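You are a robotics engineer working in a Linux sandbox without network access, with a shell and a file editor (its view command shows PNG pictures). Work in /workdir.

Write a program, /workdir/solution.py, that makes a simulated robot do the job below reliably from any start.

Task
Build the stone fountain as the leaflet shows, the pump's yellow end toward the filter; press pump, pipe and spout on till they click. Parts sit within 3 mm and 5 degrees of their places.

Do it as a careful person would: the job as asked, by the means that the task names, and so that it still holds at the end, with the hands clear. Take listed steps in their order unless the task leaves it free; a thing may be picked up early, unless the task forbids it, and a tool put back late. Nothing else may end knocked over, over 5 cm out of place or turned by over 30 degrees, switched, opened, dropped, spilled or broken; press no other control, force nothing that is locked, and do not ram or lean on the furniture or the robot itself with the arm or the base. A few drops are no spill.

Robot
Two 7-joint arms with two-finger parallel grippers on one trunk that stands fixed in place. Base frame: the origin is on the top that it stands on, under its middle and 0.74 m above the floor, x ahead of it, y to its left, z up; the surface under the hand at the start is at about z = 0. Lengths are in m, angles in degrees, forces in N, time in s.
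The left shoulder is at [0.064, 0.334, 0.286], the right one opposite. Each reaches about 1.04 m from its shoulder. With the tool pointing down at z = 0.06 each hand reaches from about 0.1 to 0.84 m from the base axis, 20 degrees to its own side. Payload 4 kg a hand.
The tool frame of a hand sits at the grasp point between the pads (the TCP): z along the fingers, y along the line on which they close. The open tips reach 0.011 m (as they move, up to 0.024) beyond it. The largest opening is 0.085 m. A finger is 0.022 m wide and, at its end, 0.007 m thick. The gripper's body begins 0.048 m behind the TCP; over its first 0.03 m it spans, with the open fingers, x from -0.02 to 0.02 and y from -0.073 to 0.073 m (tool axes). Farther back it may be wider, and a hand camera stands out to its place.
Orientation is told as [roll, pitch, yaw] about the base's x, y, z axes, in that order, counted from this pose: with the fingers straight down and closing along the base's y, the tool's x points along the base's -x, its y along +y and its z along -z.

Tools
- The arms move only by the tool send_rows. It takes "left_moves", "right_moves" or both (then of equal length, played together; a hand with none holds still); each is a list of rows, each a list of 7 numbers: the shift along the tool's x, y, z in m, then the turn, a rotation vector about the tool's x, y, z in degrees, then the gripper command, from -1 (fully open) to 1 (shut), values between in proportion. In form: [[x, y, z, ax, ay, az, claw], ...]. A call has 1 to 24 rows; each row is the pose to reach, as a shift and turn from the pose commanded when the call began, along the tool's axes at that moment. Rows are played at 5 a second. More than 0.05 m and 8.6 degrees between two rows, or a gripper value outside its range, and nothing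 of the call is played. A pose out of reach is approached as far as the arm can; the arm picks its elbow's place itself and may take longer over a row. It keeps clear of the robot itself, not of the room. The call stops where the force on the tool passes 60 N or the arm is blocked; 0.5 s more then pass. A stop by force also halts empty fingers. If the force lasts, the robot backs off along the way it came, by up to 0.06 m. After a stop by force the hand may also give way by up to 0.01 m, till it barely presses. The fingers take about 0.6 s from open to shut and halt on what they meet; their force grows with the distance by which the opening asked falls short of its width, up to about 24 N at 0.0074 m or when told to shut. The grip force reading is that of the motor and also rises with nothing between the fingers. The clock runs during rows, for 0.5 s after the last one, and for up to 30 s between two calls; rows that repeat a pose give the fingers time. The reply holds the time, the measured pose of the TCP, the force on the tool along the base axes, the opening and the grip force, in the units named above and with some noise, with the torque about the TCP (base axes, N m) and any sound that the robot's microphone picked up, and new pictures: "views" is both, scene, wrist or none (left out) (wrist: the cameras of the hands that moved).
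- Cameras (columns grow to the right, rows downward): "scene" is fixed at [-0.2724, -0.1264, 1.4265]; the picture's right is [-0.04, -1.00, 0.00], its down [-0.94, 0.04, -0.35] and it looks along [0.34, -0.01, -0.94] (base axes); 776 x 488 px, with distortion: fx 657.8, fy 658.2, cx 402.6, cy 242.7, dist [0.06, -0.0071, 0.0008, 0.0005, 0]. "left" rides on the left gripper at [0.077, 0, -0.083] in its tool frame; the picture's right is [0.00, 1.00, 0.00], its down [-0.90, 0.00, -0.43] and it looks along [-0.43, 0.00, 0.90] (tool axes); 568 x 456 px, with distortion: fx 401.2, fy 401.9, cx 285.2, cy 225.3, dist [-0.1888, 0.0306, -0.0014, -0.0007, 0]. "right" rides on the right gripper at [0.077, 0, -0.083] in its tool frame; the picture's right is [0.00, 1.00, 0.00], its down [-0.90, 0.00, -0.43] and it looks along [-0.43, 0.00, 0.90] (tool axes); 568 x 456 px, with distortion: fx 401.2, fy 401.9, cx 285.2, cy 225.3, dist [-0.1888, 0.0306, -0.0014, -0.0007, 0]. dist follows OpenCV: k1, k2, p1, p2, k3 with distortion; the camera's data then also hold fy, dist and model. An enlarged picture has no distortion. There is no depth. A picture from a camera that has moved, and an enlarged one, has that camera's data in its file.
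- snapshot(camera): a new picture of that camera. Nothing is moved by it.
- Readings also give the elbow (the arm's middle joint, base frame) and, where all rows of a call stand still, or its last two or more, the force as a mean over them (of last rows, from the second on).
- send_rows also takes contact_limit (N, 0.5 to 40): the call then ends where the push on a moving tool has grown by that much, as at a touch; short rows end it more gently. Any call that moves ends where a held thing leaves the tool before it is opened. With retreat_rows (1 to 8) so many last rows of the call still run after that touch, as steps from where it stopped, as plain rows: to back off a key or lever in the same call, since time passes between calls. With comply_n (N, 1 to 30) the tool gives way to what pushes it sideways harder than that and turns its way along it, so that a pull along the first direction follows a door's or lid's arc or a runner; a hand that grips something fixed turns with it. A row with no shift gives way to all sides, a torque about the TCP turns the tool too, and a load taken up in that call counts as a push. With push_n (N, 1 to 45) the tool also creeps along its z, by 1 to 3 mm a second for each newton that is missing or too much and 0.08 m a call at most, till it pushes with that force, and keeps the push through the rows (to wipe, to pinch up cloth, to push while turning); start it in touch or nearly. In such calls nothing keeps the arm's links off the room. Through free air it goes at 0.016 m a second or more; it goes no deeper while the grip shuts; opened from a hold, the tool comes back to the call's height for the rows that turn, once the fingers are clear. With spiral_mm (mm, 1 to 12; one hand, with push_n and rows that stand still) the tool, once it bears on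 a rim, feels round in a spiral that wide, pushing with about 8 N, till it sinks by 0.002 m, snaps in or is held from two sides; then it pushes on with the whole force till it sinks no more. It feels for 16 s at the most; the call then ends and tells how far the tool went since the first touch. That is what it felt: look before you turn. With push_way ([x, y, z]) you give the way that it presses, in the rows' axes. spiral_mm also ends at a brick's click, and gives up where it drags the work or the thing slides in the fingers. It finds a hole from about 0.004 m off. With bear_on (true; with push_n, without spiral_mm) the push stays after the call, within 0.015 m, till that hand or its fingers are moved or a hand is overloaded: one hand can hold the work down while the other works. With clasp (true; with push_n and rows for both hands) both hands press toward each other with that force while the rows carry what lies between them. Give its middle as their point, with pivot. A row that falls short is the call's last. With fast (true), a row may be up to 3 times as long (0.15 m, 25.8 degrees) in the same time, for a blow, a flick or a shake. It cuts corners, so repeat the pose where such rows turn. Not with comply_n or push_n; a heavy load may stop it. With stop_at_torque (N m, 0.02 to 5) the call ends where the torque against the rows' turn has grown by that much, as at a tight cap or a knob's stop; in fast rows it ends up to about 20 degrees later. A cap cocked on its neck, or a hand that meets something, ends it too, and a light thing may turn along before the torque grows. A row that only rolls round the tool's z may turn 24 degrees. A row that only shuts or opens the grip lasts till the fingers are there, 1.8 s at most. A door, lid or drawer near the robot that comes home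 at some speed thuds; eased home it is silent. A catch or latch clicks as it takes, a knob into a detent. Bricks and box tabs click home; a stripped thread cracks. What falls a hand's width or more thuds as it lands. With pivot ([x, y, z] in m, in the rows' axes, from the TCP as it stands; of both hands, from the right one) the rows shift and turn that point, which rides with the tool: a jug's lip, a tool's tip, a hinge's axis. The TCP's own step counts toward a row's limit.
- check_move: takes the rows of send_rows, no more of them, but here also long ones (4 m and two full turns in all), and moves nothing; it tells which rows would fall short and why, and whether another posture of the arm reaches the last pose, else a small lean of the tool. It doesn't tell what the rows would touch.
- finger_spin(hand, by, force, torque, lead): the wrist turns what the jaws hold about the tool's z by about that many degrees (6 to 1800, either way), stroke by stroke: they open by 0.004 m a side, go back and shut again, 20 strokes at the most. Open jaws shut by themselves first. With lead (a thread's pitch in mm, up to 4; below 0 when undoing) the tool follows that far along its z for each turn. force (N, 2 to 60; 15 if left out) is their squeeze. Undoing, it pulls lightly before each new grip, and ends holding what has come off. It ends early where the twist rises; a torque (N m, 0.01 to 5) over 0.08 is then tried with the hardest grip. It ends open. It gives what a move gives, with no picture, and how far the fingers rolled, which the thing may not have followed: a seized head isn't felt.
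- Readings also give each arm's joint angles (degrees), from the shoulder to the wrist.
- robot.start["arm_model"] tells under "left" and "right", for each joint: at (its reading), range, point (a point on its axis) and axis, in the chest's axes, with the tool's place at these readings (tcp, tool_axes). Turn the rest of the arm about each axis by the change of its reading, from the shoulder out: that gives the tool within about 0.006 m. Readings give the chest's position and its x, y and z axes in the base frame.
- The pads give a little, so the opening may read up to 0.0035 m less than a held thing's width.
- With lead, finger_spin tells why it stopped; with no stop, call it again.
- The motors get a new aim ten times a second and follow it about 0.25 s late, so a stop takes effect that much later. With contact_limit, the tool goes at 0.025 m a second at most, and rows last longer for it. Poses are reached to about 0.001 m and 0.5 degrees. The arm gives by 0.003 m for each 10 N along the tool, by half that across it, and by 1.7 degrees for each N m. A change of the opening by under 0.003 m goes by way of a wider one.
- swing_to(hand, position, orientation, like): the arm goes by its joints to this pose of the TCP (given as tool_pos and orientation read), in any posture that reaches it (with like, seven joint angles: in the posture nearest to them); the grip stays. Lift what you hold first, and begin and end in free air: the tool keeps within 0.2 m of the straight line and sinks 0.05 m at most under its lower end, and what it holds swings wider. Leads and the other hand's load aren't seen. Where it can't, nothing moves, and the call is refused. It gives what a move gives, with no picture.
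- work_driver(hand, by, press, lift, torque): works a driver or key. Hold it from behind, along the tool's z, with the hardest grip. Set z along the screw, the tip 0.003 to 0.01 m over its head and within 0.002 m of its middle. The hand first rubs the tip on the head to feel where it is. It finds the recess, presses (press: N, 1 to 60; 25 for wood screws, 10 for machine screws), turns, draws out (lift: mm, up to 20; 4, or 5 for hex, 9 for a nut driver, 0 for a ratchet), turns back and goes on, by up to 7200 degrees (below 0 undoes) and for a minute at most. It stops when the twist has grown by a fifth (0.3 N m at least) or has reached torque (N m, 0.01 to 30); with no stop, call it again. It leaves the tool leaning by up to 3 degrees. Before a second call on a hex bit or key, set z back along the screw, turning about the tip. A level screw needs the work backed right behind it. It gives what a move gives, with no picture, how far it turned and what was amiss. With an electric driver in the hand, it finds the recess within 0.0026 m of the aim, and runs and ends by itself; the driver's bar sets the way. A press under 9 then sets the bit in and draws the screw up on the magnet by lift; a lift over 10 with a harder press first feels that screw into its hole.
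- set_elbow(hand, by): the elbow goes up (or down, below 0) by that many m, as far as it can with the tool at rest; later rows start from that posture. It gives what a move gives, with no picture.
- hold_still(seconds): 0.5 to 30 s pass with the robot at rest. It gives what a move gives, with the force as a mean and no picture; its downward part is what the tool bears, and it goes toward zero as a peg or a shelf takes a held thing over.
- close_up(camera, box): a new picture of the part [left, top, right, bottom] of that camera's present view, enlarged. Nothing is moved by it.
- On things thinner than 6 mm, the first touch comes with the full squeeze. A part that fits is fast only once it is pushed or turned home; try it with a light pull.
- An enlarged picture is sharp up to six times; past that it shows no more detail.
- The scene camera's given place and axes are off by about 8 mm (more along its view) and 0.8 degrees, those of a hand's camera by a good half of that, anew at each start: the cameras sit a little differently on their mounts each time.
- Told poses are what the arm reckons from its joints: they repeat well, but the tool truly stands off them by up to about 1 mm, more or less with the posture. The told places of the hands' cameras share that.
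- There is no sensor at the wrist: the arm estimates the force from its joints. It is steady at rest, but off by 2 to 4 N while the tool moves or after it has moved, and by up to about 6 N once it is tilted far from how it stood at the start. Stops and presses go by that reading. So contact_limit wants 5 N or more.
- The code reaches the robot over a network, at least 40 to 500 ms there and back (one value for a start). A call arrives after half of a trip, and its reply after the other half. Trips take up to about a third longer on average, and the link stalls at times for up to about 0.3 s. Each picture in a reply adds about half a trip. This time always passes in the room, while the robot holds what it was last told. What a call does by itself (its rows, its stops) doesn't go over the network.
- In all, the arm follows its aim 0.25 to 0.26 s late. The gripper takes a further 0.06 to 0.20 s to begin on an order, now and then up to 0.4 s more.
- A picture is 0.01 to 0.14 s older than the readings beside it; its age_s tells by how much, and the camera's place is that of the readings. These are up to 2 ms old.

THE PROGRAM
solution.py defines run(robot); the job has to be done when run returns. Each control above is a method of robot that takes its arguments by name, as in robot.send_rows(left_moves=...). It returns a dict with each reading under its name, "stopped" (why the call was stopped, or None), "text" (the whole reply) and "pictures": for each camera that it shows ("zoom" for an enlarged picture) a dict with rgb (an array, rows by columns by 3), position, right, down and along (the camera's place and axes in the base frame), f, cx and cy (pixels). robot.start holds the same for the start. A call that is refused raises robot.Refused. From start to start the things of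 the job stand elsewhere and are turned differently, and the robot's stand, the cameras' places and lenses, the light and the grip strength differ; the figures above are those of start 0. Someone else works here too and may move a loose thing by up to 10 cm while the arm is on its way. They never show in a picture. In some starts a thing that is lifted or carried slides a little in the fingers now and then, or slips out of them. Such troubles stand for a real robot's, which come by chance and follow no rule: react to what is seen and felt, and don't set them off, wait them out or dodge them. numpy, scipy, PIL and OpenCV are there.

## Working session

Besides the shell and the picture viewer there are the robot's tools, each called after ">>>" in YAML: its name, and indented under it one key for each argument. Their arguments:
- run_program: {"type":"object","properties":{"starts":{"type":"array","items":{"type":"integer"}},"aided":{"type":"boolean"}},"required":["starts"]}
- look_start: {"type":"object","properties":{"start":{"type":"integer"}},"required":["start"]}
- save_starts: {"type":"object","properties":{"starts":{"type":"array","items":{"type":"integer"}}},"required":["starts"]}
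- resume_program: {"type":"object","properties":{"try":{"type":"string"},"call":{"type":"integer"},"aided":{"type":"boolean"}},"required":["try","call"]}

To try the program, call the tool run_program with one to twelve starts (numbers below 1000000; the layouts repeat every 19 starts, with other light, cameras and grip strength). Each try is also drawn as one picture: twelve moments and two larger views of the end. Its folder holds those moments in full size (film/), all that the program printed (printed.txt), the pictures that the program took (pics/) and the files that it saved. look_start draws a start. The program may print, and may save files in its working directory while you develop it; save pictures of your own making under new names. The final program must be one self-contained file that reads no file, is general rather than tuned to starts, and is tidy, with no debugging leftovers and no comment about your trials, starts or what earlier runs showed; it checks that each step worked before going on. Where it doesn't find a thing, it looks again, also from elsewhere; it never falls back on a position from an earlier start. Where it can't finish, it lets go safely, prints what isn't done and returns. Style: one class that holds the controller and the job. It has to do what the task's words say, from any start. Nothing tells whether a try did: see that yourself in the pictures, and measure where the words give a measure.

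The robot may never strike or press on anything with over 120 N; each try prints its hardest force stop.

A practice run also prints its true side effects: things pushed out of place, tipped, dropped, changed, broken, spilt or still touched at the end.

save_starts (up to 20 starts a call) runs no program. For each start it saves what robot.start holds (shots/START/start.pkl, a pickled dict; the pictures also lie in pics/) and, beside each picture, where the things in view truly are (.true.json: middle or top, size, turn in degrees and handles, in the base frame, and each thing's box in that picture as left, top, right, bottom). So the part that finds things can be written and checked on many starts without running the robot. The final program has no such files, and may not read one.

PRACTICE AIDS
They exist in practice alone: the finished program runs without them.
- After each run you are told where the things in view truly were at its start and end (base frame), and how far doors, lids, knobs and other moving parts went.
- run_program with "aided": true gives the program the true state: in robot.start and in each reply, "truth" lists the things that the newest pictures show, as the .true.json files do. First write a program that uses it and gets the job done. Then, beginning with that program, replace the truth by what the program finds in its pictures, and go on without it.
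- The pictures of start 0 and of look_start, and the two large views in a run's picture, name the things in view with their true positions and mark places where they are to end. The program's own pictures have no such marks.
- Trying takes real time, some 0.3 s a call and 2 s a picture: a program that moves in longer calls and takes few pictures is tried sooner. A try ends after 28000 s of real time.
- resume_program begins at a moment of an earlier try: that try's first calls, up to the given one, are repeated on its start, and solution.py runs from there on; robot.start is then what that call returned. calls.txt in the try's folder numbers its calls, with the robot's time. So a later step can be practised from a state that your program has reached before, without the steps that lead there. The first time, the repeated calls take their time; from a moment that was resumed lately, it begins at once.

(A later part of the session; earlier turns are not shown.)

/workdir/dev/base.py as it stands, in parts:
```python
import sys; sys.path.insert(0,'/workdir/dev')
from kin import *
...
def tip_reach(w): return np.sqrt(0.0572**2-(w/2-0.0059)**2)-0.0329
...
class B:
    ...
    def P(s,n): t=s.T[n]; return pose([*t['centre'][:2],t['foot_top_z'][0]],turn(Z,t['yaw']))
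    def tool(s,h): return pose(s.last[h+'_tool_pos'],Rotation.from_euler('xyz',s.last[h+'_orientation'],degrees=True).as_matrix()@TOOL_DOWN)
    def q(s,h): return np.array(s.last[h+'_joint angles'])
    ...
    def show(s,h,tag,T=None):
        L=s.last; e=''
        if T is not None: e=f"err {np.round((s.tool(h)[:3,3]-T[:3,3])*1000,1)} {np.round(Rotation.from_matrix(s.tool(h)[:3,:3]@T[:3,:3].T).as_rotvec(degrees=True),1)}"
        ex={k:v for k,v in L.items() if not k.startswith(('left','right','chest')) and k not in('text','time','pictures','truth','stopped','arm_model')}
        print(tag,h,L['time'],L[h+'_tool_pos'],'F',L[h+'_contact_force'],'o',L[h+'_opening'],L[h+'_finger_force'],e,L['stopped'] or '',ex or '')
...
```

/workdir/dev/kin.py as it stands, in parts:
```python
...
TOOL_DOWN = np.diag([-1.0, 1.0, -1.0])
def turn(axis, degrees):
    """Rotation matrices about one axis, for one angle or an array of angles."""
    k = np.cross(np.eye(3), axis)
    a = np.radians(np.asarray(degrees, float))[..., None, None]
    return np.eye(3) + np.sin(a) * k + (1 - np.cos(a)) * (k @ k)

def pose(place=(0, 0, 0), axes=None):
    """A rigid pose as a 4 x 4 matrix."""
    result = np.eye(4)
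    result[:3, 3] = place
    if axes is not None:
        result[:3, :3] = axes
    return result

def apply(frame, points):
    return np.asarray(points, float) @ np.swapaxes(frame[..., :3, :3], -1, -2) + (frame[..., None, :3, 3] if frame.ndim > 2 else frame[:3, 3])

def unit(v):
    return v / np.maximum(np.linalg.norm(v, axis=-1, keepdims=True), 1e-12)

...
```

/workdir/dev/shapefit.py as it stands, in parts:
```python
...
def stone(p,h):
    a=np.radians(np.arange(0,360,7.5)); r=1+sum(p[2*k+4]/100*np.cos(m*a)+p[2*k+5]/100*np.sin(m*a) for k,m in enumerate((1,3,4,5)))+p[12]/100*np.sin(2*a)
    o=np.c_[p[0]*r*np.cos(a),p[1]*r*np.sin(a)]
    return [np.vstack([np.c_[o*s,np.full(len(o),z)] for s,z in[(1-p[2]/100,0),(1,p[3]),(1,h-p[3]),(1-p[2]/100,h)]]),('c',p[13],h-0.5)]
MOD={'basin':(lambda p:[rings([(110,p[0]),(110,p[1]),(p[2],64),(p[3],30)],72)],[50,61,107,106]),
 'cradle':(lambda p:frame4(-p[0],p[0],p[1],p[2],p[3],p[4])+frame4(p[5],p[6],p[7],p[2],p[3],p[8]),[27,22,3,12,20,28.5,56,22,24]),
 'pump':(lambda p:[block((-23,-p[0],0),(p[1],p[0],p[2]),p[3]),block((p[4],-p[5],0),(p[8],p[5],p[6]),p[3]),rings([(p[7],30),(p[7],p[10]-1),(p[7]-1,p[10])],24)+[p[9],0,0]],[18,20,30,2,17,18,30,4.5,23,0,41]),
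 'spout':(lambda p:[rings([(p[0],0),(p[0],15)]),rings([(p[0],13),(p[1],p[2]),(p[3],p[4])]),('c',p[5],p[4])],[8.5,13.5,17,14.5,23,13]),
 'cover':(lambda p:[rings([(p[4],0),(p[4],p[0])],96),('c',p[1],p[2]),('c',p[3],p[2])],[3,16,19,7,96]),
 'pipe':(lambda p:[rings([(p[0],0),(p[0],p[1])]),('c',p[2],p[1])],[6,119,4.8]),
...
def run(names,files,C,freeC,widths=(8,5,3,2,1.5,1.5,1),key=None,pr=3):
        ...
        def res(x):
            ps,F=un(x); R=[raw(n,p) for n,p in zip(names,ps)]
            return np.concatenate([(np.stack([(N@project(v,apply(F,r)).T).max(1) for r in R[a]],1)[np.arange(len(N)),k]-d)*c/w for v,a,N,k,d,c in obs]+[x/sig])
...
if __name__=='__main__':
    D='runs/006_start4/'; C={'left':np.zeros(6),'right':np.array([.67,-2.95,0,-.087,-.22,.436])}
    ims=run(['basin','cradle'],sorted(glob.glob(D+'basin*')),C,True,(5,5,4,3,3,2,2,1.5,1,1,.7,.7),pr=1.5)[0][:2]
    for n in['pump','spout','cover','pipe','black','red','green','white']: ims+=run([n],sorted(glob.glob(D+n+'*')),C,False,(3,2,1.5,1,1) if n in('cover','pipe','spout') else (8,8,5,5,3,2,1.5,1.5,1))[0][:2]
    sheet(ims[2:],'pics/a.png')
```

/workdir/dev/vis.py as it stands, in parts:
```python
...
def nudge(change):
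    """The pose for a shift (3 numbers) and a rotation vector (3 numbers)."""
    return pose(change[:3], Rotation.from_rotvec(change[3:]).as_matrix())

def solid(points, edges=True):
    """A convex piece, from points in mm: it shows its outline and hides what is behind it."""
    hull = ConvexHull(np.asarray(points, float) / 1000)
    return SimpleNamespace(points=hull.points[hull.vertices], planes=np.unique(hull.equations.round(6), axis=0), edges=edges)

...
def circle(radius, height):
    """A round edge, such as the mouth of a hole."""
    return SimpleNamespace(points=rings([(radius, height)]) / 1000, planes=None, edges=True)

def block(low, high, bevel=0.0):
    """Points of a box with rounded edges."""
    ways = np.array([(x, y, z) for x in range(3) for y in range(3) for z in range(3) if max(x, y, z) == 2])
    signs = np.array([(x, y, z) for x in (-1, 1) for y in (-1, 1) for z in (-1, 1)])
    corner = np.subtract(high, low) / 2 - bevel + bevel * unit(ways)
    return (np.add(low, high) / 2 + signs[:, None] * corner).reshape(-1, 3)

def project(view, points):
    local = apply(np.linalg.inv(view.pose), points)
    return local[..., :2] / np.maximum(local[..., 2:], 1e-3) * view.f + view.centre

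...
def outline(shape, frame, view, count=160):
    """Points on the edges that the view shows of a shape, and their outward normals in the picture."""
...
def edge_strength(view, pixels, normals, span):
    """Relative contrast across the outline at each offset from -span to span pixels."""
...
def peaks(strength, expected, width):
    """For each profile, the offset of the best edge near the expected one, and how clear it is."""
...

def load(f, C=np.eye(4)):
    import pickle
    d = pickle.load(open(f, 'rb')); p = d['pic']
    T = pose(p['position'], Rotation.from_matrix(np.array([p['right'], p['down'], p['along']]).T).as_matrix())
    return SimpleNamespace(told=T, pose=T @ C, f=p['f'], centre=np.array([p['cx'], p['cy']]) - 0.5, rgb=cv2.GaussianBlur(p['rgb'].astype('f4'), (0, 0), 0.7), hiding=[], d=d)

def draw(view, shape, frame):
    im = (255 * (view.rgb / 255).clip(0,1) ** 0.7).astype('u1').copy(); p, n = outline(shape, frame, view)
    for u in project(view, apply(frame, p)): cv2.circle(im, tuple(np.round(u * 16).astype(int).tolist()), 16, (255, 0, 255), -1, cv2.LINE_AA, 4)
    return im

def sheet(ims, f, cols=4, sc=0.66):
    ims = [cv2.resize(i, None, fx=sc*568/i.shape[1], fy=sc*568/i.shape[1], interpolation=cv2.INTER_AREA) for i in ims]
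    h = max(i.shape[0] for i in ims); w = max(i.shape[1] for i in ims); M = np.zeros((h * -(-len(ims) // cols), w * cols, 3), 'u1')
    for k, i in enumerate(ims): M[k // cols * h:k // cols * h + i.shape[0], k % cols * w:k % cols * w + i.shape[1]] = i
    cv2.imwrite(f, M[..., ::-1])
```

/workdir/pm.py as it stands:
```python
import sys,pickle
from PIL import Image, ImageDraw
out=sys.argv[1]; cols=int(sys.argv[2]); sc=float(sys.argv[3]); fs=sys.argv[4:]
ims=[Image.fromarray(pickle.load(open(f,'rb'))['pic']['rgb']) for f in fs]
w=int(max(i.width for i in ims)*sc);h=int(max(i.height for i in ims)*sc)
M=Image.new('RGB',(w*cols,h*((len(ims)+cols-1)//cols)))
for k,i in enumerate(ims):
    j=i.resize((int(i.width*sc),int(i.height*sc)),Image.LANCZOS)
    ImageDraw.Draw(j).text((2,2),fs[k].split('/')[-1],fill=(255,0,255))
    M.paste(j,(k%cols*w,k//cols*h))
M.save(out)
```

```bash
cd /workdir; d=$(ls -d runs/* | tail -1); python - <<E
import sys,glob; sys.path.insert(0,'dev')
from vis import *
ims=[]
for f in sorted(glob.glob('$d/f_*')):
    v=load(f); h=v.d['hand']; s=v.d['state']; T=pose(s[h+'_tool_pos'],Rotation.from_euler('xyz',s[h+'_orientation'],degrees=True).as_matrix()@TOOL_DOWN)
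    v.pose=v.told@nudge(np.array([.68,-2.9,-.9,-.07,-.2,.5] if h=='right' else [-2.1,6.3,7.5,0,.4,.1])*np.repeat([1e-3,np.pi/180],3))
    sh=[solid(block((-11,42.6,-26.5),(11,50,11))*[1,k,1]) for k in(1,-1)]; ims.append(draw(v,sh,T)); print(v.f,v.centre,v.rgb.shape)
sheet(ims,'pics/a.png',3,0.88)
E
```

```text
695.7 [625.6 -43.5] (453, 568, 3)
323.6 [283.9 221. ] (453, 568, 3)
693.6 [-56.8 -43.4] (453, 568, 3)
695.7 [625.6 -43.5] (453, 568, 3)
323.6 [283.9 221. ] (453, 568, 3)
693.6 [-56.8 -43.4] (453, 568, 3)
```

View /workdir/pics/a.png

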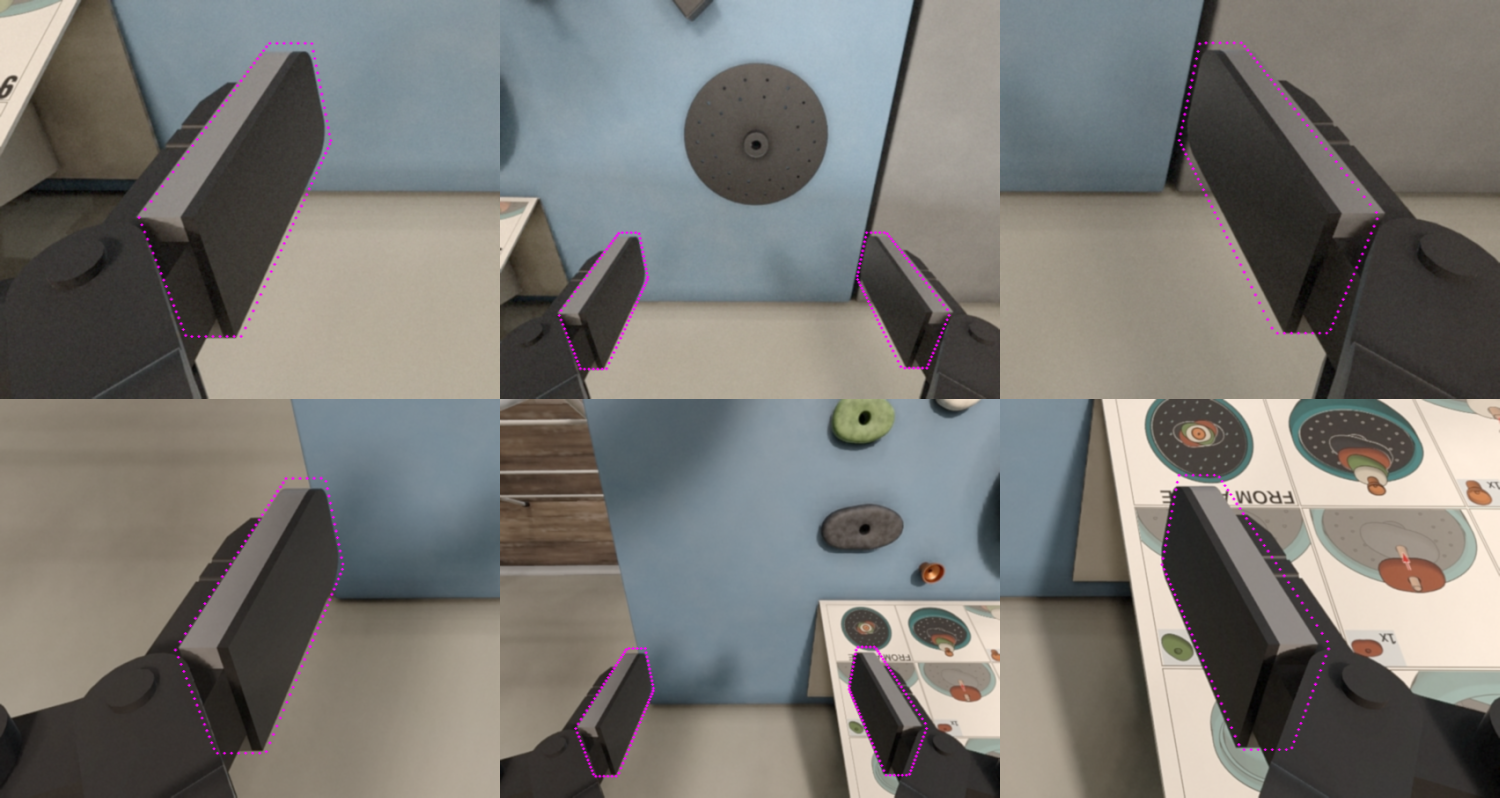

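```bash
cd /workdir; python - <<'E'
s=open('dev/vis.py').read()
s=s.replace('''def load(f''','''def sensitivities(view, points, normals, about):
    """How many pixels each outline point moves outward for each of the six small motions of a frame."""
    local = apply(np.linalg.inv(view.pose), points)
    pull = np.column_stack([normals, -(normals * local[:, :2]).sum(1) / local[:, 2]]) * view.f / local[:, 2:]
    pull = pull @ view.pose[:3, :3].T
    return np.hstack([pull @ about[:3, :3], np.cross(points - about[:3, 3], pull) @ about[:3, :3]])

def search(rows, strength, change, width):
    """The motion that lays most of the outline on edges, by ever finer random trials."""
    random = np.random.default_rng(0)
    span, normal = strength.shape[1] // 2, rows.T @ rows / len(rows)
    clear = strength ** 2 / (strength ** 2 + 0.15 ** 2) * (strength == ndimage.maximum_filter1d(strength, 3, axis=1))
    best = change[None]
    while True:
        cover = np.linalg.cholesky(np.linalg.inv(3 * normal / width ** 2 + np.eye(6)))
        trials = np.vstack([best, best[random.integers(len(best), size=1200)] + 1.3 * random.normal(size=(1200, 6)) @ cover.T])
        blur = max(width / 3, 1.2)
        near = np.max([ndimage.maximum_filter1d(clear, 2 * round(k * blur) + 1, axis=1) * np.exp(-k * k / 2) for k in (0, 0.5, 1, 1.5, 2)], 0)
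        at = np.rint((trials - change) @ rows.T).astype(int) + span
        score = np.pad(near, ((0, 0), (1, 1)))[np.arange(len(rows)), np.clip(at + 1, 0, 2 * span + 2)].mean(1)
        best = trials[np.argsort(0.004 * (trials ** 2).sum(1) - score)[:25]]
        width /= 2
        if width < 1.5:
            return best[0]

def fit(shape, guess, views, about, spread):
    """Lays a shape on the edges in the views; returns its pose and the share of its outline that was found.

    spread is how far the guess may be off, in mm and degrees, along and about the axes of the frame `about`.
    """
    scale = np.multiply(spread, np.repeat([0.001, np.pi / 180], 3))
    change, local = np.zeros(6), np.linalg.inv(about) @ guess
    for part in (1, 0.35, 0, 0, 0):
        centre = about @ nudge(change * scale)
        frame, rows, pixels, normals = centre @ local, [], [], []
        for view in views:
            points, outward = outline(shape, frame, view)
            rows.append(sensitivities(view, apply(frame, points), outward, pose(centre[:3, 3], about[:3, :3])) * scale)
            pixels.append(project(view, apply(frame, points)))
            normals.append(outward)
        rows = np.vstack(rows)
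        if len(rows) < 15:
            return guess, 0.0
        width = part * np.sqrt((rows ** 2).sum(1).mean())
        strength = np.vstack([edge_strength(*each, int(np.clip(3.5 * width, 8, 120))) for each in zip(views, pixels, normals)])
        if part:
            change = search(rows, strength, change, 1.5 * width)
            continue
        step = np.zeros(6)
        for _ in range(4):
            offset, clear = peaks(strength, rows @ step, 1.5)
            weight = clear * np.exp(-0.5 * ((offset - rows @ step) / 1.5) ** 2)
            pull = rows.T * weight * 80 * len(views) / len(rows)
            step = np.linalg.solve(pull @ rows + np.eye(6), pull @ offset - change)
        change = change + step
    return about @ nudge(change * scale) @ local, weight.mean()

def load(f''')
open('dev/vis.py','w').write(s)
E
cat > dev/fing.py <<'E'
import sys,glob,pickle; sys.path.insert(0,'/workdir/dev')
from vis import *
np.set_printoptions(precision=2,suppress=True,linewidth=160)
U=np.repeat([1e-3,np.pi/180],3)
def vec(T): return np.r_[T[:3,3],Rotation.from_matrix(T[:3,:3]).as_rotvec()]/U
def raw(p):
    hx,y0,y1,z0,z1,r,y2,tl=p; a=np.radians(np.linspace(0,90,6))
    xz=np.vstack([[hx,z0],np.c_[hx-r+r*np.cos(a),z1-r+r*np.sin(a)]])
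    pad=np.array([(s*x,y+tl*z/30,z) for x,z in xz for s in(1,-1) for y in(y0,y1)])
    return [pad*[1,k,1] for k in(1,-1)]
def toolT(s,h): return pose(s[h+'_tool_pos'],Rotation.from_euler('xyz',s[h+'_orientation'],degrees=True).as_matrix()@TOOL_DOWN)
sets=[]
for h in('left','right'):
    V=[load(f'runs/009_start4/f_{h}_{k}.pkl') for k in 'ab']; sets.append((V,toolT(V[0].d['state'],h)))
for s in range(9):
    d=pickle.load(open(f'shots/{s}/start.pkl','rb'))
    for h in('left','right'):
        p=dict(d['pictures'][h]); K=np.array([[p['f'],0,p['cx']-.5],[0,p['fy'],p['cy']-.5],[0,0,1]]); K2=K.copy();K2[1,1]=p['f']
        p['rgb']=cv2.undistort(p['rgb'],K,np.array(p['dist']),None,K2); pickle.dump({'pic':p},open('/tmp/t.pkl','wb')); sets.append(([load('/tmp/t.pkl')],toolT(d,h)))
p=np.array([11,42.7,44.7,-26.5,11,3,50,0.]); p0=p.copy(); sig=np.array([.3,.05,1,1,.3,2,1,.01])
for it in range(4):
    sh=[solid(x) for x in raw(p)]; H=np.diag(1/sig**2); g=(p0-p)/sig**2; out=[]; ims=[]
    for V,T in sets:
        F,sup=fit(sh,T,V,T,[3.5,3.5,3.5,.35,.35,.35]); c=V[0].told; out.append([*vec(np.linalg.inv(c)@T@np.linalg.inv(F)@c),sup]); ims.append(draw(V[0],sh,F))
        J=[];R=[]
        for v in V:
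            P,N=outline(sh,F,v,300); px=project(v,apply(F,P)); off,cl=peaks(edge_strength(v,px,N,10),np.zeros(len(P)),1.5); k=(P[:,1]<0)*1
            f=lambda p:np.stack([(N@project(v,apply(F,r/1000)).T).max(1) for r in raw(p)],1)[np.arange(len(N)),k]
            w=np.sqrt(cl/(1+off**2))*0.5; J.append(np.c_[np.stack([(f(p+.01*e)-f(p))/.01 for e in np.eye(8)],1),sensitivities(v,apply(F,P),N,T)*U]*w[:,None]); R.append(off*w)
        S=np.diag(1/np.array([3,3,3,.3,.3,.3])); J=np.vstack(J+[np.c_[np.zeros((6,8)),S]]); R=np.concatenate(R+[-S@vec(np.linalg.inv(T)@F)]); Q=np.eye(len(J))-J[:,8:]@np.linalg.pinv(J[:,8:]); H+=J[:,:8].T@Q@J[:,:8]; g+=J[:,:8].T@Q@R
    p=p+np.linalg.solve(H,g); print(p)
out=np.array(out); print(out); print(out[2:].mean(0),out[2:].std(0)); sheet(ims[:4],'pics/a.png')
E
time python dev/fing.py
```

```text
[ 10.94  42.75  44.37 -26.6   10.99   4.38  50.    -0.  ]
[ 10.94  42.73  44.27 -26.53  10.9    4.97  50.    -0.  ]
[ 10.93  42.72  44.24 -26.5   10.9    4.99  50.    -0.  ]
[ 10.93  42.72  44.23 -26.49  10.91   4.99  50.    -0.  ]
[[-2.33  7.16  9.26 -0.05  0.47  0.23  0.91]
 [ 1.18 -2.96 -1.43 -0.08 -0.19  0.45  0.92]
 [ 1.26 -0.27 -7.32  0.26  0.26  0.05  0.93]
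 [ 1.47  0.88  3.91 -0.07  0.05 -0.07  0.88]
 [-2.08  1.22  3.04 -0.22  0.01 -0.25  0.86]
 [ 2.02  3.62  3.7   0.12 -0.82  0.32  0.91]
 [-0.34 -0.66 -3.25  0.03 -0.27 -0.    0.91]
 [-4.24  3.86  3.85  0.12  0.33 -0.27  0.91]
 [-1.11  3.83 -2.61  0.27 -0.19 -0.32  0.91]
 [ 1.14 -1.52 -0.52  0.19  0.35 -0.08  0.89]
 [-1.97  7.18  9.01  0.01  0.37  0.18  0.84]
 [ 0.68 -2.72 -1.11 -0.02 -0.13  0.34  0.93]
 [-3.69  0.76  3.85 -0.19  0.33  0.36  0.92]
 [ 1.37  2.94  6.79 -0.11  0.44 -0.13  0.92]
 [-2.54  6.15 -9.18 -0.05 -0.27  0.01  0.9 ]
 [-3.83 -2.35 -4.57 -0.16  0.19 -0.04  0.93]
 [ 3.37 -5.17 -3.13  0.34 -0.04 -0.2   0.88]
 [-7.33 -1.14  1.99  0.08 -0.05 -0.75  0.92]
 [-1.71  5.53 -1.03 -0.08  0.41  0.29  0.85]
 [ 1.12  1.94 -0.26 -0.01  0.02 -0.31  0.93]]
[-0.91  1.34  0.18  0.03  0.05 -0.05  0.9 ] [2.67 3.24 4.64 0.16 0.31 0.28 0.03]
real	0m2.471s
user	0m4.496s
sys	0m0.225s
```

```bash
cd /workdir; cat > dev/sf2.py <<'E'
from shapefit import *
import shapefit,pickle
D='runs/006_start4/'; C={'left':np.array([-2.1,7.1,9.0,-.02,.42,.2]),'right':np.array([.9,-2.85,-1.3,-.05,-.16,.42])}
MOD['cradle']=(MOD['cradle'][0],[27,22,3,14,20,28.5,56,22,24])
ims=run(['cradle'],sorted(glob.glob('runs/007*/cradle*')),C,False,(5,5,4,3,3,2,2,1.5,1,1,.7,.7),pr=1.5)[0][:2]
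ims+=run(['cradle','basin'],sorted(glob.glob(D+'basin*')),C,False,(3,2,2,1.5,1,1,.7,.7),pr=3)[0][:2]
P={}
for n in['pump','spout','cover','pipe','black','red','green','white']:
    i,p=run([n],sorted(glob.glob(D+n+'*'))[n=='spout':],C,False,(3,2,1.5,1,1) if n in('cover','pipe','spout') else (8,8,5,5,3,2,1.5,1.5,1)); P[n]=p[0]
    if n in('pump','cover','pipe','spout'): ims+=i[:2]
pickle.dump(P,open('dev/P.pkl','wb')); sheet(ims,'pics/a.png')
v=load('runs/007_start4/leaf0.pkl'); im=v.d['pic']['rgb']
v.pose=v.told@nudge(C['right']*np.repeat([1e-3,np.pi/180],3))
cv2.imwrite('pics/b.png',cv2.resize(im,None,fx=1.5,fy=1.5)[...,::-1])
E
PYTHONPATH=dev python dev/sf2.py
```

```text
Traceback (most recent call last):
  File "/workdir/dev/sf2.py", line 1, in <module>
    from shapefit import *
  File "/workdir/dev/shapefit.py", line 2, in <module>
    from vis import *
  File "/workdir/dev/vis.py", line 2, in <module>
    import cv2
ModuleNotFoundError: No module named 'cv2'
```

View /workdir/pics/a.png

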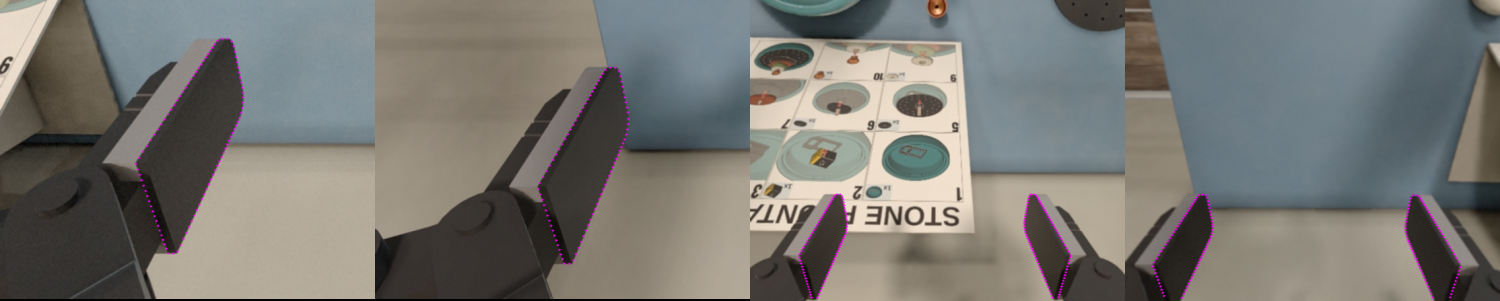

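```bash
cd /workdir; python dev/sf2.py
```

```text
Traceback (most recent call last):
  File "/workdir/dev/sf2.py", line 5, in <module>
    ims=run(['cradle'],sorted(glob.glob('runs/007*/cradle*')),C,False,(5,5,4,3,3,2,2,1.5,1,1,.7,.7),pr=1.5)[0][:2]
        ~~~^^^^^^^^^^^^^^^^^^^^^^^^^^^^^^^^^^^^^^^^^^^^^^^^^^^^^^^^^^^^^^^^^^^^^^^^^^^^^^^^^^^^^^^^^^^^^^^^
  File "/workdir/dev/shapefit.py", line 29, in run
    P,N=outline(mk(n,p),F,v,300); px=project(v,apply(F,P)); off,cl=peaks(edge_strength(v,px,N,24),np.zeros(len(P)),w)
                                                                         ~~~~~~~~~~~~~^^^^^^^^^^^
  File "/workdir/dev/vis.py", line 80, in edge_strength
    colours += cv2.remap(view.rgb, at.astype(np.float32), None, cv2.INTER_LINEAR, borderMode=cv2.BORDER_REPLICATE) / 3
               ~~~~~~~~~^^^^^^^^^^^^^^^^^^^^^^^^^^^^^^^^^^^^^^^^^^^^^^^^^^^^^^^^^^^^^^^^^^^^^^^^^^^^^^^^^^^^^^^^^^
cv2.error: OpenCV(4.12.0) /io/opencv/modules/imgproc/src/imgwarp.cpp:1703: error: (-215:Assertion failed) !_map1.empty() in function 'remap'
```

View /workdir/pics/a.png

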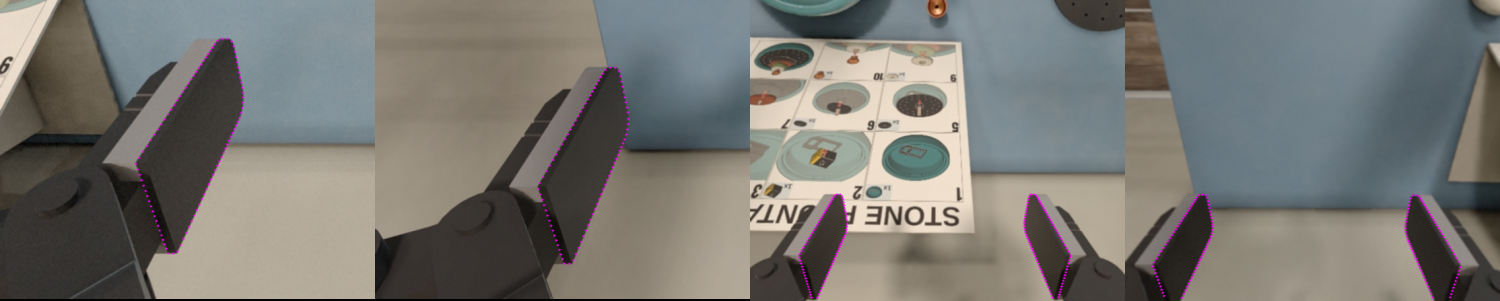

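```bash
cd /workdir; sed -i "s/pr=1.5)/pr=1.5,key='basin')/; s/pr=3)/pr=3,key='basin')/" dev/sf2.py; python dev/sf2.py
```

```text
['cradle'] [27.46 22.46  3.83 14.94 21.35 27.14 55.87 22.29 23.77] pose [ 0.73  0.31  0.   -0.    0.   -0.61] rms 0.63
['cradle', 'basin'] [26.81 21.84  2.99 15.06 22.51 27.92 55.17 21.74 26.39] [ 55.14  60.42 107.87 108.02] pose [-0.08 -0.79  0.    0.    0.    0.15] rms 0.46
['pump'] [18.01 20.72 30.87  3.18 18.08 17.91 30.96  4.5  23.07  0.   41.  ] pose [ 0.24 -1.95  0.   -0.    0.   -0.14] rms 0.34
['spout'] [ 8.44 13.24 17.2  14.5  23.18 12.93] pose [ 0.01 -0.31  0.    0.   -0.    0.03] rms 0.43
['cover'] [ 4.14 15.76 19.37  6.48 95.52] pose [ 2.63  0.7   0.    0.   -0.   -0.01] rms 0.37
['pipe'] [  5.76 118.01   4.71] pose [ 0.69  1.91  0.    0.01  0.   -0.04] rms 0.51
['black'] [53.05 28.91 11.6   6.9  -0.64 -2.3  -0.44 -1.48 -2.33  0.1   1.06  0.59 -0.29  7.26] pose [ 0.23 -0.28  0.   -0.    0.   -0.01] rms 0.55
['red'] [43.68 26.57 11.62  5.5   0.23 -0.66  0.03 -1.79 -2.49 -0.12 -0.71  1.49  0.35  6.92] pose [ 0.65 -0.1  -0.   -0.   -0.   -0.  ] rms 0.6
['green'] [34.57 23.77 12.19  5.13  0.53 -1.01  2.92 -0.13 -2.21 -0.01  0.29 -0.29  0.13  6.9 ] pose [-1.3   0.53 -0.    0.    0.   -0.18] rms 0.52
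['white'] [26.55 20.3  13.29  5.21  0.13  0.37  1.77  2.11 -2.32  0.03  0.83 -0.2   0.14  6.82] pose [-0.38  0.22 -0.    0.    0.   -0.29] rms 0.55
```

View /workdir/pics/a.png

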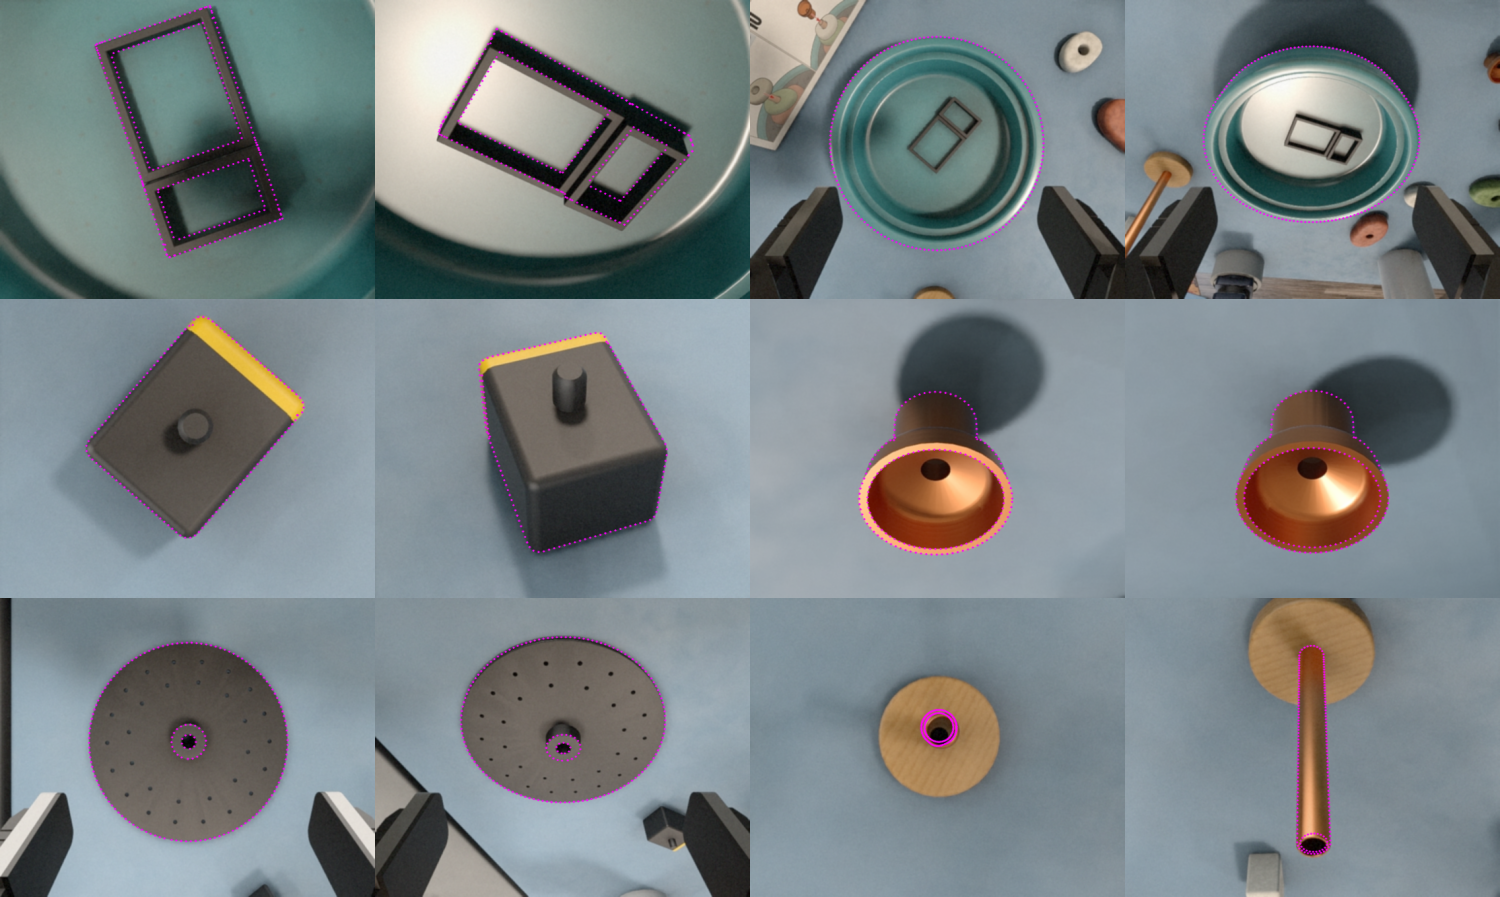

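```bash
cd /workdir; cat > dev/leaf.py <<'E'
from shapefit import *
import pickle
from scipy.optimize import least_squares
P=pickle.load(open('dev/P.pkl','rb'))
v=load('runs/007_start4/leaf0.pkl'); v.pose=v.told@nudge(np.array([.9,-2.85,-1.3,-.05,-.16,.42])*np.repeat([1e-3,np.pi/180],3))
t=v.d['truth']['leaflet']; L=pose(t['centre'],turn(Z,t['yaw']))
def plane(tilt,yaw=0): return L@pose([0,-0.0965,-0.130],turn(Z,yaw)@turn(X,tilt))
def rect(F,c,half,n):
    g=np.linspace(-half,half,n); G=np.stack(np.broadcast_arrays(c[0]+g[None],c[1]-g[:,None],0.),-1); return cv2.remap(v.d['pic']['rgb'],project(v,apply(F,G)).astype('f4'),None,cv2.INTER_CUBIC)
for tilt in (53,57,55):
    im=rect(plane(tilt),(0.15,0.055),0.07,700); m=(im[...,0]<90).astype('u1'); cs=[c for c in cv2.findContours(m,0,1)[0] if cv2.pointPolygonTest(c,(350,350),False)>0]
    e=cv2.fitEllipse(cs[0]); print(tilt,e)
ln=cv2.HoughLines(cv2.Canny(im,60,120),1,np.radians(0.1),230); print(np.degrees(ln[:8,0,1]))
c=(0.15+(e[0][0]-349.5)*0.14/699,0.055-(e[0][1]-349.5)*0.14/699); s=np.mean(e[1])*0.14/699/220
im=rect(plane(55),c,60*s,841); f=cv2.GaussianBlur(im.astype('f4'),(0,0),2)
G=np.sqrt((cv2.Sobel(f,-1,1,0)**2+cv2.Sobel(f,-1,0,1)**2).sum(2)); G=cv2.GaussianBlur(G,(0,0),3); cover=np.zeros(G.shape,'u1'); out=im.copy()
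for n in['white','green','red','black']:
    o=stone(P[n],20)[0][48:96]; res=[]
    for a in range(-180,180):
        p=((o@turn(Z,a).T)[:,:2]*[7,-7]+420).round().astype(int); w=cover[p[:,1],p[:,0]]==0
        res.append(((G if n!='black' else f.mean(2))[p[w,1],p[w,0]].mean(),a,p))
    b=max(res,key=lambda r:r[0]); b2=max([r for r in res if abs((r[1]-b[1])%360-180)<30],key=lambda r:r[0]); print(n,b[:2],b2[:2])
    cv2.fillPoly(cover,[b[2]],1); cover=cv2.dilate(cover,np.ones((9,9)))
    for u in b[2]: cv2.circle(out,tuple(u.tolist()),2,(255,0,255),-1)
    for u in b2[2]: cv2.circle(out,tuple(u.tolist()),1,(0,255,255),-1)
cv2.imwrite('pics/a.png',out[130:710,:,::-1])
for n in P:
    o=stone(P[n],20)[0][48:96]; A=np.arange(-15,15.1,1); W=[np.ptp(o@turn(Z,a)[:,1]) for a in A]; a=A[np.argmin(W)]; q=o@turn(Z,a); print(n,a,np.round(W[::3],1),q[q[:,1].argmax()],q[q[:,1].argmin()],np.ptp(o,axis=0))
E
python dev/leaf.py
```

```text
53 ((352.6641845703125, 398.41278076171875), (326.36260986328125, 353.43682861328125), 87.87574005126953)
57 ((352.805419921875, 390.80078125), (334.76556396484375, 347.57269287109375), 85.27111053466797)
55 ((352.73284912109375, 394.8244934082031), (330.3162841796875, 350.57647705078125), 87.06614685058594)
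[89.8  1.5 89.7 89.9 89.7 89.6 89.8 89.7]
white (np.float32(92.87225), -5) (np.float32(87.33689), -167)
green (np.float32(71.89193), -22) (np.float32(55.972385), 147)
red (np.float32(79.80704), 21) (np.float32(56.04289), -163)
black (np.float32(84.3078), 3) (np.float32(81.950096), 173)Traceback (most recent call last):
  File "/workdir/dev/leaf.py", line 28, in <module>
    o=stone(P[n],20)[0][48:96]; A=np.arange(-15,15.1,1); W=[np.ptp(o@turn(Z,a)[:,1]) for a in A]; a=A[np.argmin(W)]; q=o@turn(Z,a); print(n,a,np.round(W[::3],1),q[q[:,1].argmax()],q[q[:,1].argmin()],np.ptp(o,axis=0))
      ~~~~~^^^^^^^^^
  File "/workdir/dev/shapefit.py", line 6, in stone
    a=np.radians(np.arange(0,360,7.5)); r=1+sum(p[2*k+4]/100*np.cos(m*a)+p[2*k+5]/100*np.sin(m*a) for k,m in enumerate((1,3,4,5)))+p[12]/100*np.sin(2*a)
                                            ~~~^^^^^^^^^^^^^^^^^^^^^^^^^^^^^^^^^^^^^^^^^^^^^^^^^^^^^^^^^^^^^^^^^^^^^^^^^^^^^^^^^^^
  File "/workdir/dev/shapefit.py", line 6, in <genexpr>
    a=np.radians(np.arange(0,360,7.5)); r=1+sum(p[2*k+4]/100*np.cos(m*a)+p[2*k+5]/100*np.sin(m*a) for k,m in enumerate((1,3,4,5)))+p[12]/100*np.sin(2*a)
                                                                         ~^^^^^^^
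IndexError: index 11 is out of bounds for axis 0 with size 11
```

View /workdir/pics/a.png

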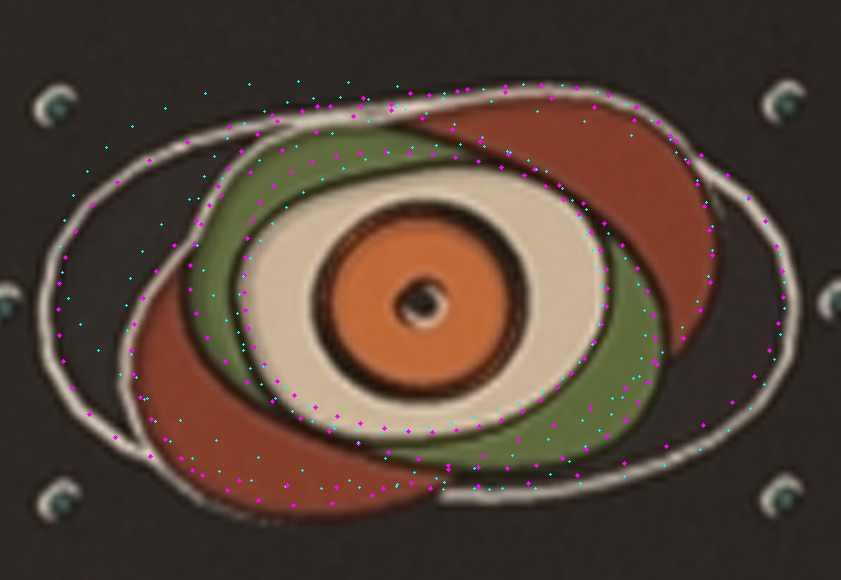

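```bash
cd /workdir; python - <<'E'
s=open('dev/leaf.py').read()
s=s.replace("(53,57,55)","(60,64,62)").replace("plane(55)","plane(62)").replace("for n in P:","for n in ['black','red','green','white']:")
s=s.replace("o=stone(P[n],20)[0][48:96]; res=[]","o=stone(P[n],20)[0][48:96]*[1,1,0]; o=o+0.8*unit(o); res=[]").replace("(G if n!='black'","(-f.max(2) if n in('white','green') else G if n!='black'")
open('dev/leaf.py','w').write(s)
E
python dev/leaf.py
```

```text
60 ((352.8858642578125, 383.94464111328125), (341.4116516113281, 343.7783508300781), 48.919315338134766)
64 ((353.04168701171875, 372.9559020996094), (335.7861022949219, 354.60882568359375), 3.8008131980895996)
62 ((352.9649353027344, 378.7292785644531), (339.2038879394531, 348.32940673828125), 7.836126327514648)
[ 89.6   0.5  89.5  89.5  89.8  89.8   0.5 179.3]
white (np.float32(-74.16491), 16) (np.float32(-83.23777), -169)
green (np.float32(-77.493065), 156) (np.float32(-83.54555), -21)
red (np.float32(89.13048), -150) (np.float32(87.68973), 30)
black (np.float32(97.92256), -176) (np.float32(84.43583), 3)
black -1.0 [62.7 60.9 59.  57.6 56.7 56.6 57.1 58.  59.3 61.  63. ] [ 6.3  28.25  6.9 ] [  7.37 -28.34   6.9 ] [103.69  56.64   0.  ]
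red 2.0 [56.8 55.4 54.2 53.3 52.4 52.  52.1 52.9 53.9 55.2 56.5] [-4.79 26.6   5.5 ] [  4.54 -25.22   5.5 ] [85.19 51.95  0.  ]
green -1.0 [49.3 48.5 47.7 47.1 46.7 46.6 46.8 47.2 47.7 48.4 49.3] [-4.82 22.97  5.13] [ -4.11 -23.67   5.13] [67.67 46.65  0.  ]
white -1.0 [41.5 40.9 40.4 40.  39.8 39.7 39.7 40.1 40.5 41.1 41.6] [-0.34 19.43  5.21] [  0.35 -20.22   5.21] [51.99 39.66  0.  ]
```

View /workdir/pics/a.png

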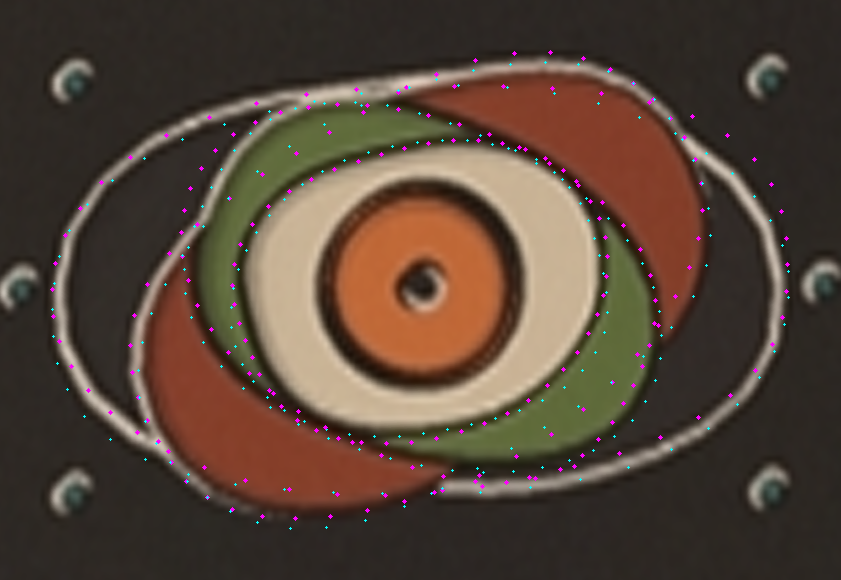

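```bash
cd /workdir; python - <<'E'
s=open('dev/leaf.py').read()
s=s[:s.index("G=np.sqrt")].replace("(60,64,62)","(60,)").replace("plane(62)","plane(60)").replace("yaw=0","yaw=0.4")
s+='''
from scipy.ndimage import map_coordinates as mc
out=im.copy(); cover=np.zeros(im.shape[:2],'u1'); r,g,b=f.transpose(2,0,1)
masks={'white':(b>95)&(r>120),'green':(g>r)&(g>72),'red':(r>1.5*g)&(r>90)}
m=((r>150)&(r>1.5*g)).astype('u1'); yy,xx=np.nonzero(m); c0=np.array([xx.mean(),yy.mean()]); print(c0)
for n in['white','green','red','black']:
    o=stone(P[n],20)[0][48:96,:2]; ao=np.arctan2(o[:,1],o[:,0]); ro=np.linalg.norm(o,axis=1); A=np.radians(np.arange(0,360,3)); R=np.arange(15,57,0.05)
    px=c0+7*R[None,:,None]*np.stack([np.cos(A),-np.sin(A)],1)[:,None]
    if n!='black':
        m=cv2.morphologyEx(masks[n].astype('u1'),cv2.MORPH_OPEN,cv2.getStructuringElement(2,(21,21))); pr=mc(m,[px[...,1],px[...,0]],order=0); ok=pr.sum(1)>80; rr=R[(pr*R).argmax(1)]; red=ok,rr
    else:
        pr=mc(b,[px[...,1],px[...,0]],order=1)*(R<54); rr=R[((pr>110)*R).argmax(1)]-1.3; ok=(pr.max(1)>110)&(np.abs(np.sin(A))<0.8)&~(red[0]&(rr<red[1]+3))
    for a0 in(0,180):
        q=least_squares(lambda x:(np.interp(A-np.radians(x[0]),ao,ro,period=2*np.pi)*x[1]+x[2]*np.cos(A)+x[3]*np.sin(A)-rr)[ok],[a0,1,0,0],loss='soft_l1',f_scale=.3); print(n,q.x,np.abs(q.fun).mean().round(2),ok.sum())
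'''
open('dev/leaf2.py','w').write(s)
E
python dev/leaf2.py
```

```text
60 ((353.9040222167969, 389.8785095214844), (343.8785095214844, 344.7494812011719), 56.139347076416016)
[90.  90.1 90.1 90.1  0.1 90.1 90.  90.2]
[417.92 421.43]
white [9.21 0.97 0.54 0.06] 0.09 112
white [188.22   0.97   0.46  -0.05] 0.72 112
green [-20.25   0.97   0.84   0.53] 0.13 60
green [164.71   0.99   2.65   2.06] 0.94 60
red [24.8   0.98  0.63 -0.16] 0.18 56
red [204.26   0.98   1.66  -2.08] 0.31 56
black [0.47 0.99 0.28 1.21] 0.2 52
black [180.66   0.99  -0.55  -3.73] 0.53 52
```

>>> save_starts:
  starts: [19,20,21,22,23,24,25,26,27,38,39,40,41,42,43,44,45,46]

```text
shots/19: start.pkl, pics/000_scene.true.json, pics/000_right.true.json, pics/000_left.true.json
shots/20: start.pkl, pics/000_scene.true.json, pics/000_right.true.json, pics/000_left.true.json
shots/21: start.pkl, pics/000_scene.true.json, pics/000_right.true.json, pics/000_left.true.json
shots/22: start.pkl, pics/000_scene.true.json, pics/000_right.true.json, pics/000_left.true.json
shots/23: start.pkl, pics/000_scene.true.json, pics/000_right.true.json, pics/000_left.true.json
shots/24: start.pkl, pics/000_scene.true.json, pics/000_right.true.json, pics/000_left.true.json
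shots/25: start.pkl, pics/000_scene.true.json, pics/000_right.true.json, pics/000_left.true.json
shots/26: start.pkl, pics/000_scene.true.json, pics/000_right.true.json, pics/000_left.true.json
shots/27: start.pkl, pics/000_scene.true.json, pics/000_right.true.json, pics/000_left.true.json
shots/38: start.pkl, pics/000_scene.true.json, pics/000_right.true.json, pics/000_left.true.json
shots/39: start.pkl, pics/000_scene.true.json, pics/000_right.true.json, pics/000_left.true.json
shots/40: start.pkl, pics/000_scene.true.json, pics/000_right.true.json, pics/000_left.true.json
shots/41: start.pkl, pics/000_scene.true.json, pics/000_right.true.json, pics/000_left.true.json
shots/42: start.pkl, pics/000_scene.true.json, pics/000_right.true.json, pics/000_left.true.json
shots/43: start.pkl, pics/000_scene.true.json, pics/000_right.true.json, pics/000_left.true.json
shots/44: start.pkl, pics/000_scene.true.json, pics/000_right.true.json, pics/000_left.true.json
shots/45: start.pkl, pics/000_scene.true.json, pics/000_right.true.json, pics/000_left.true.json
shots/46: start.pkl, pics/000_scene.true.json, pics/000_right.true.json, pics/000_left.true.json
```

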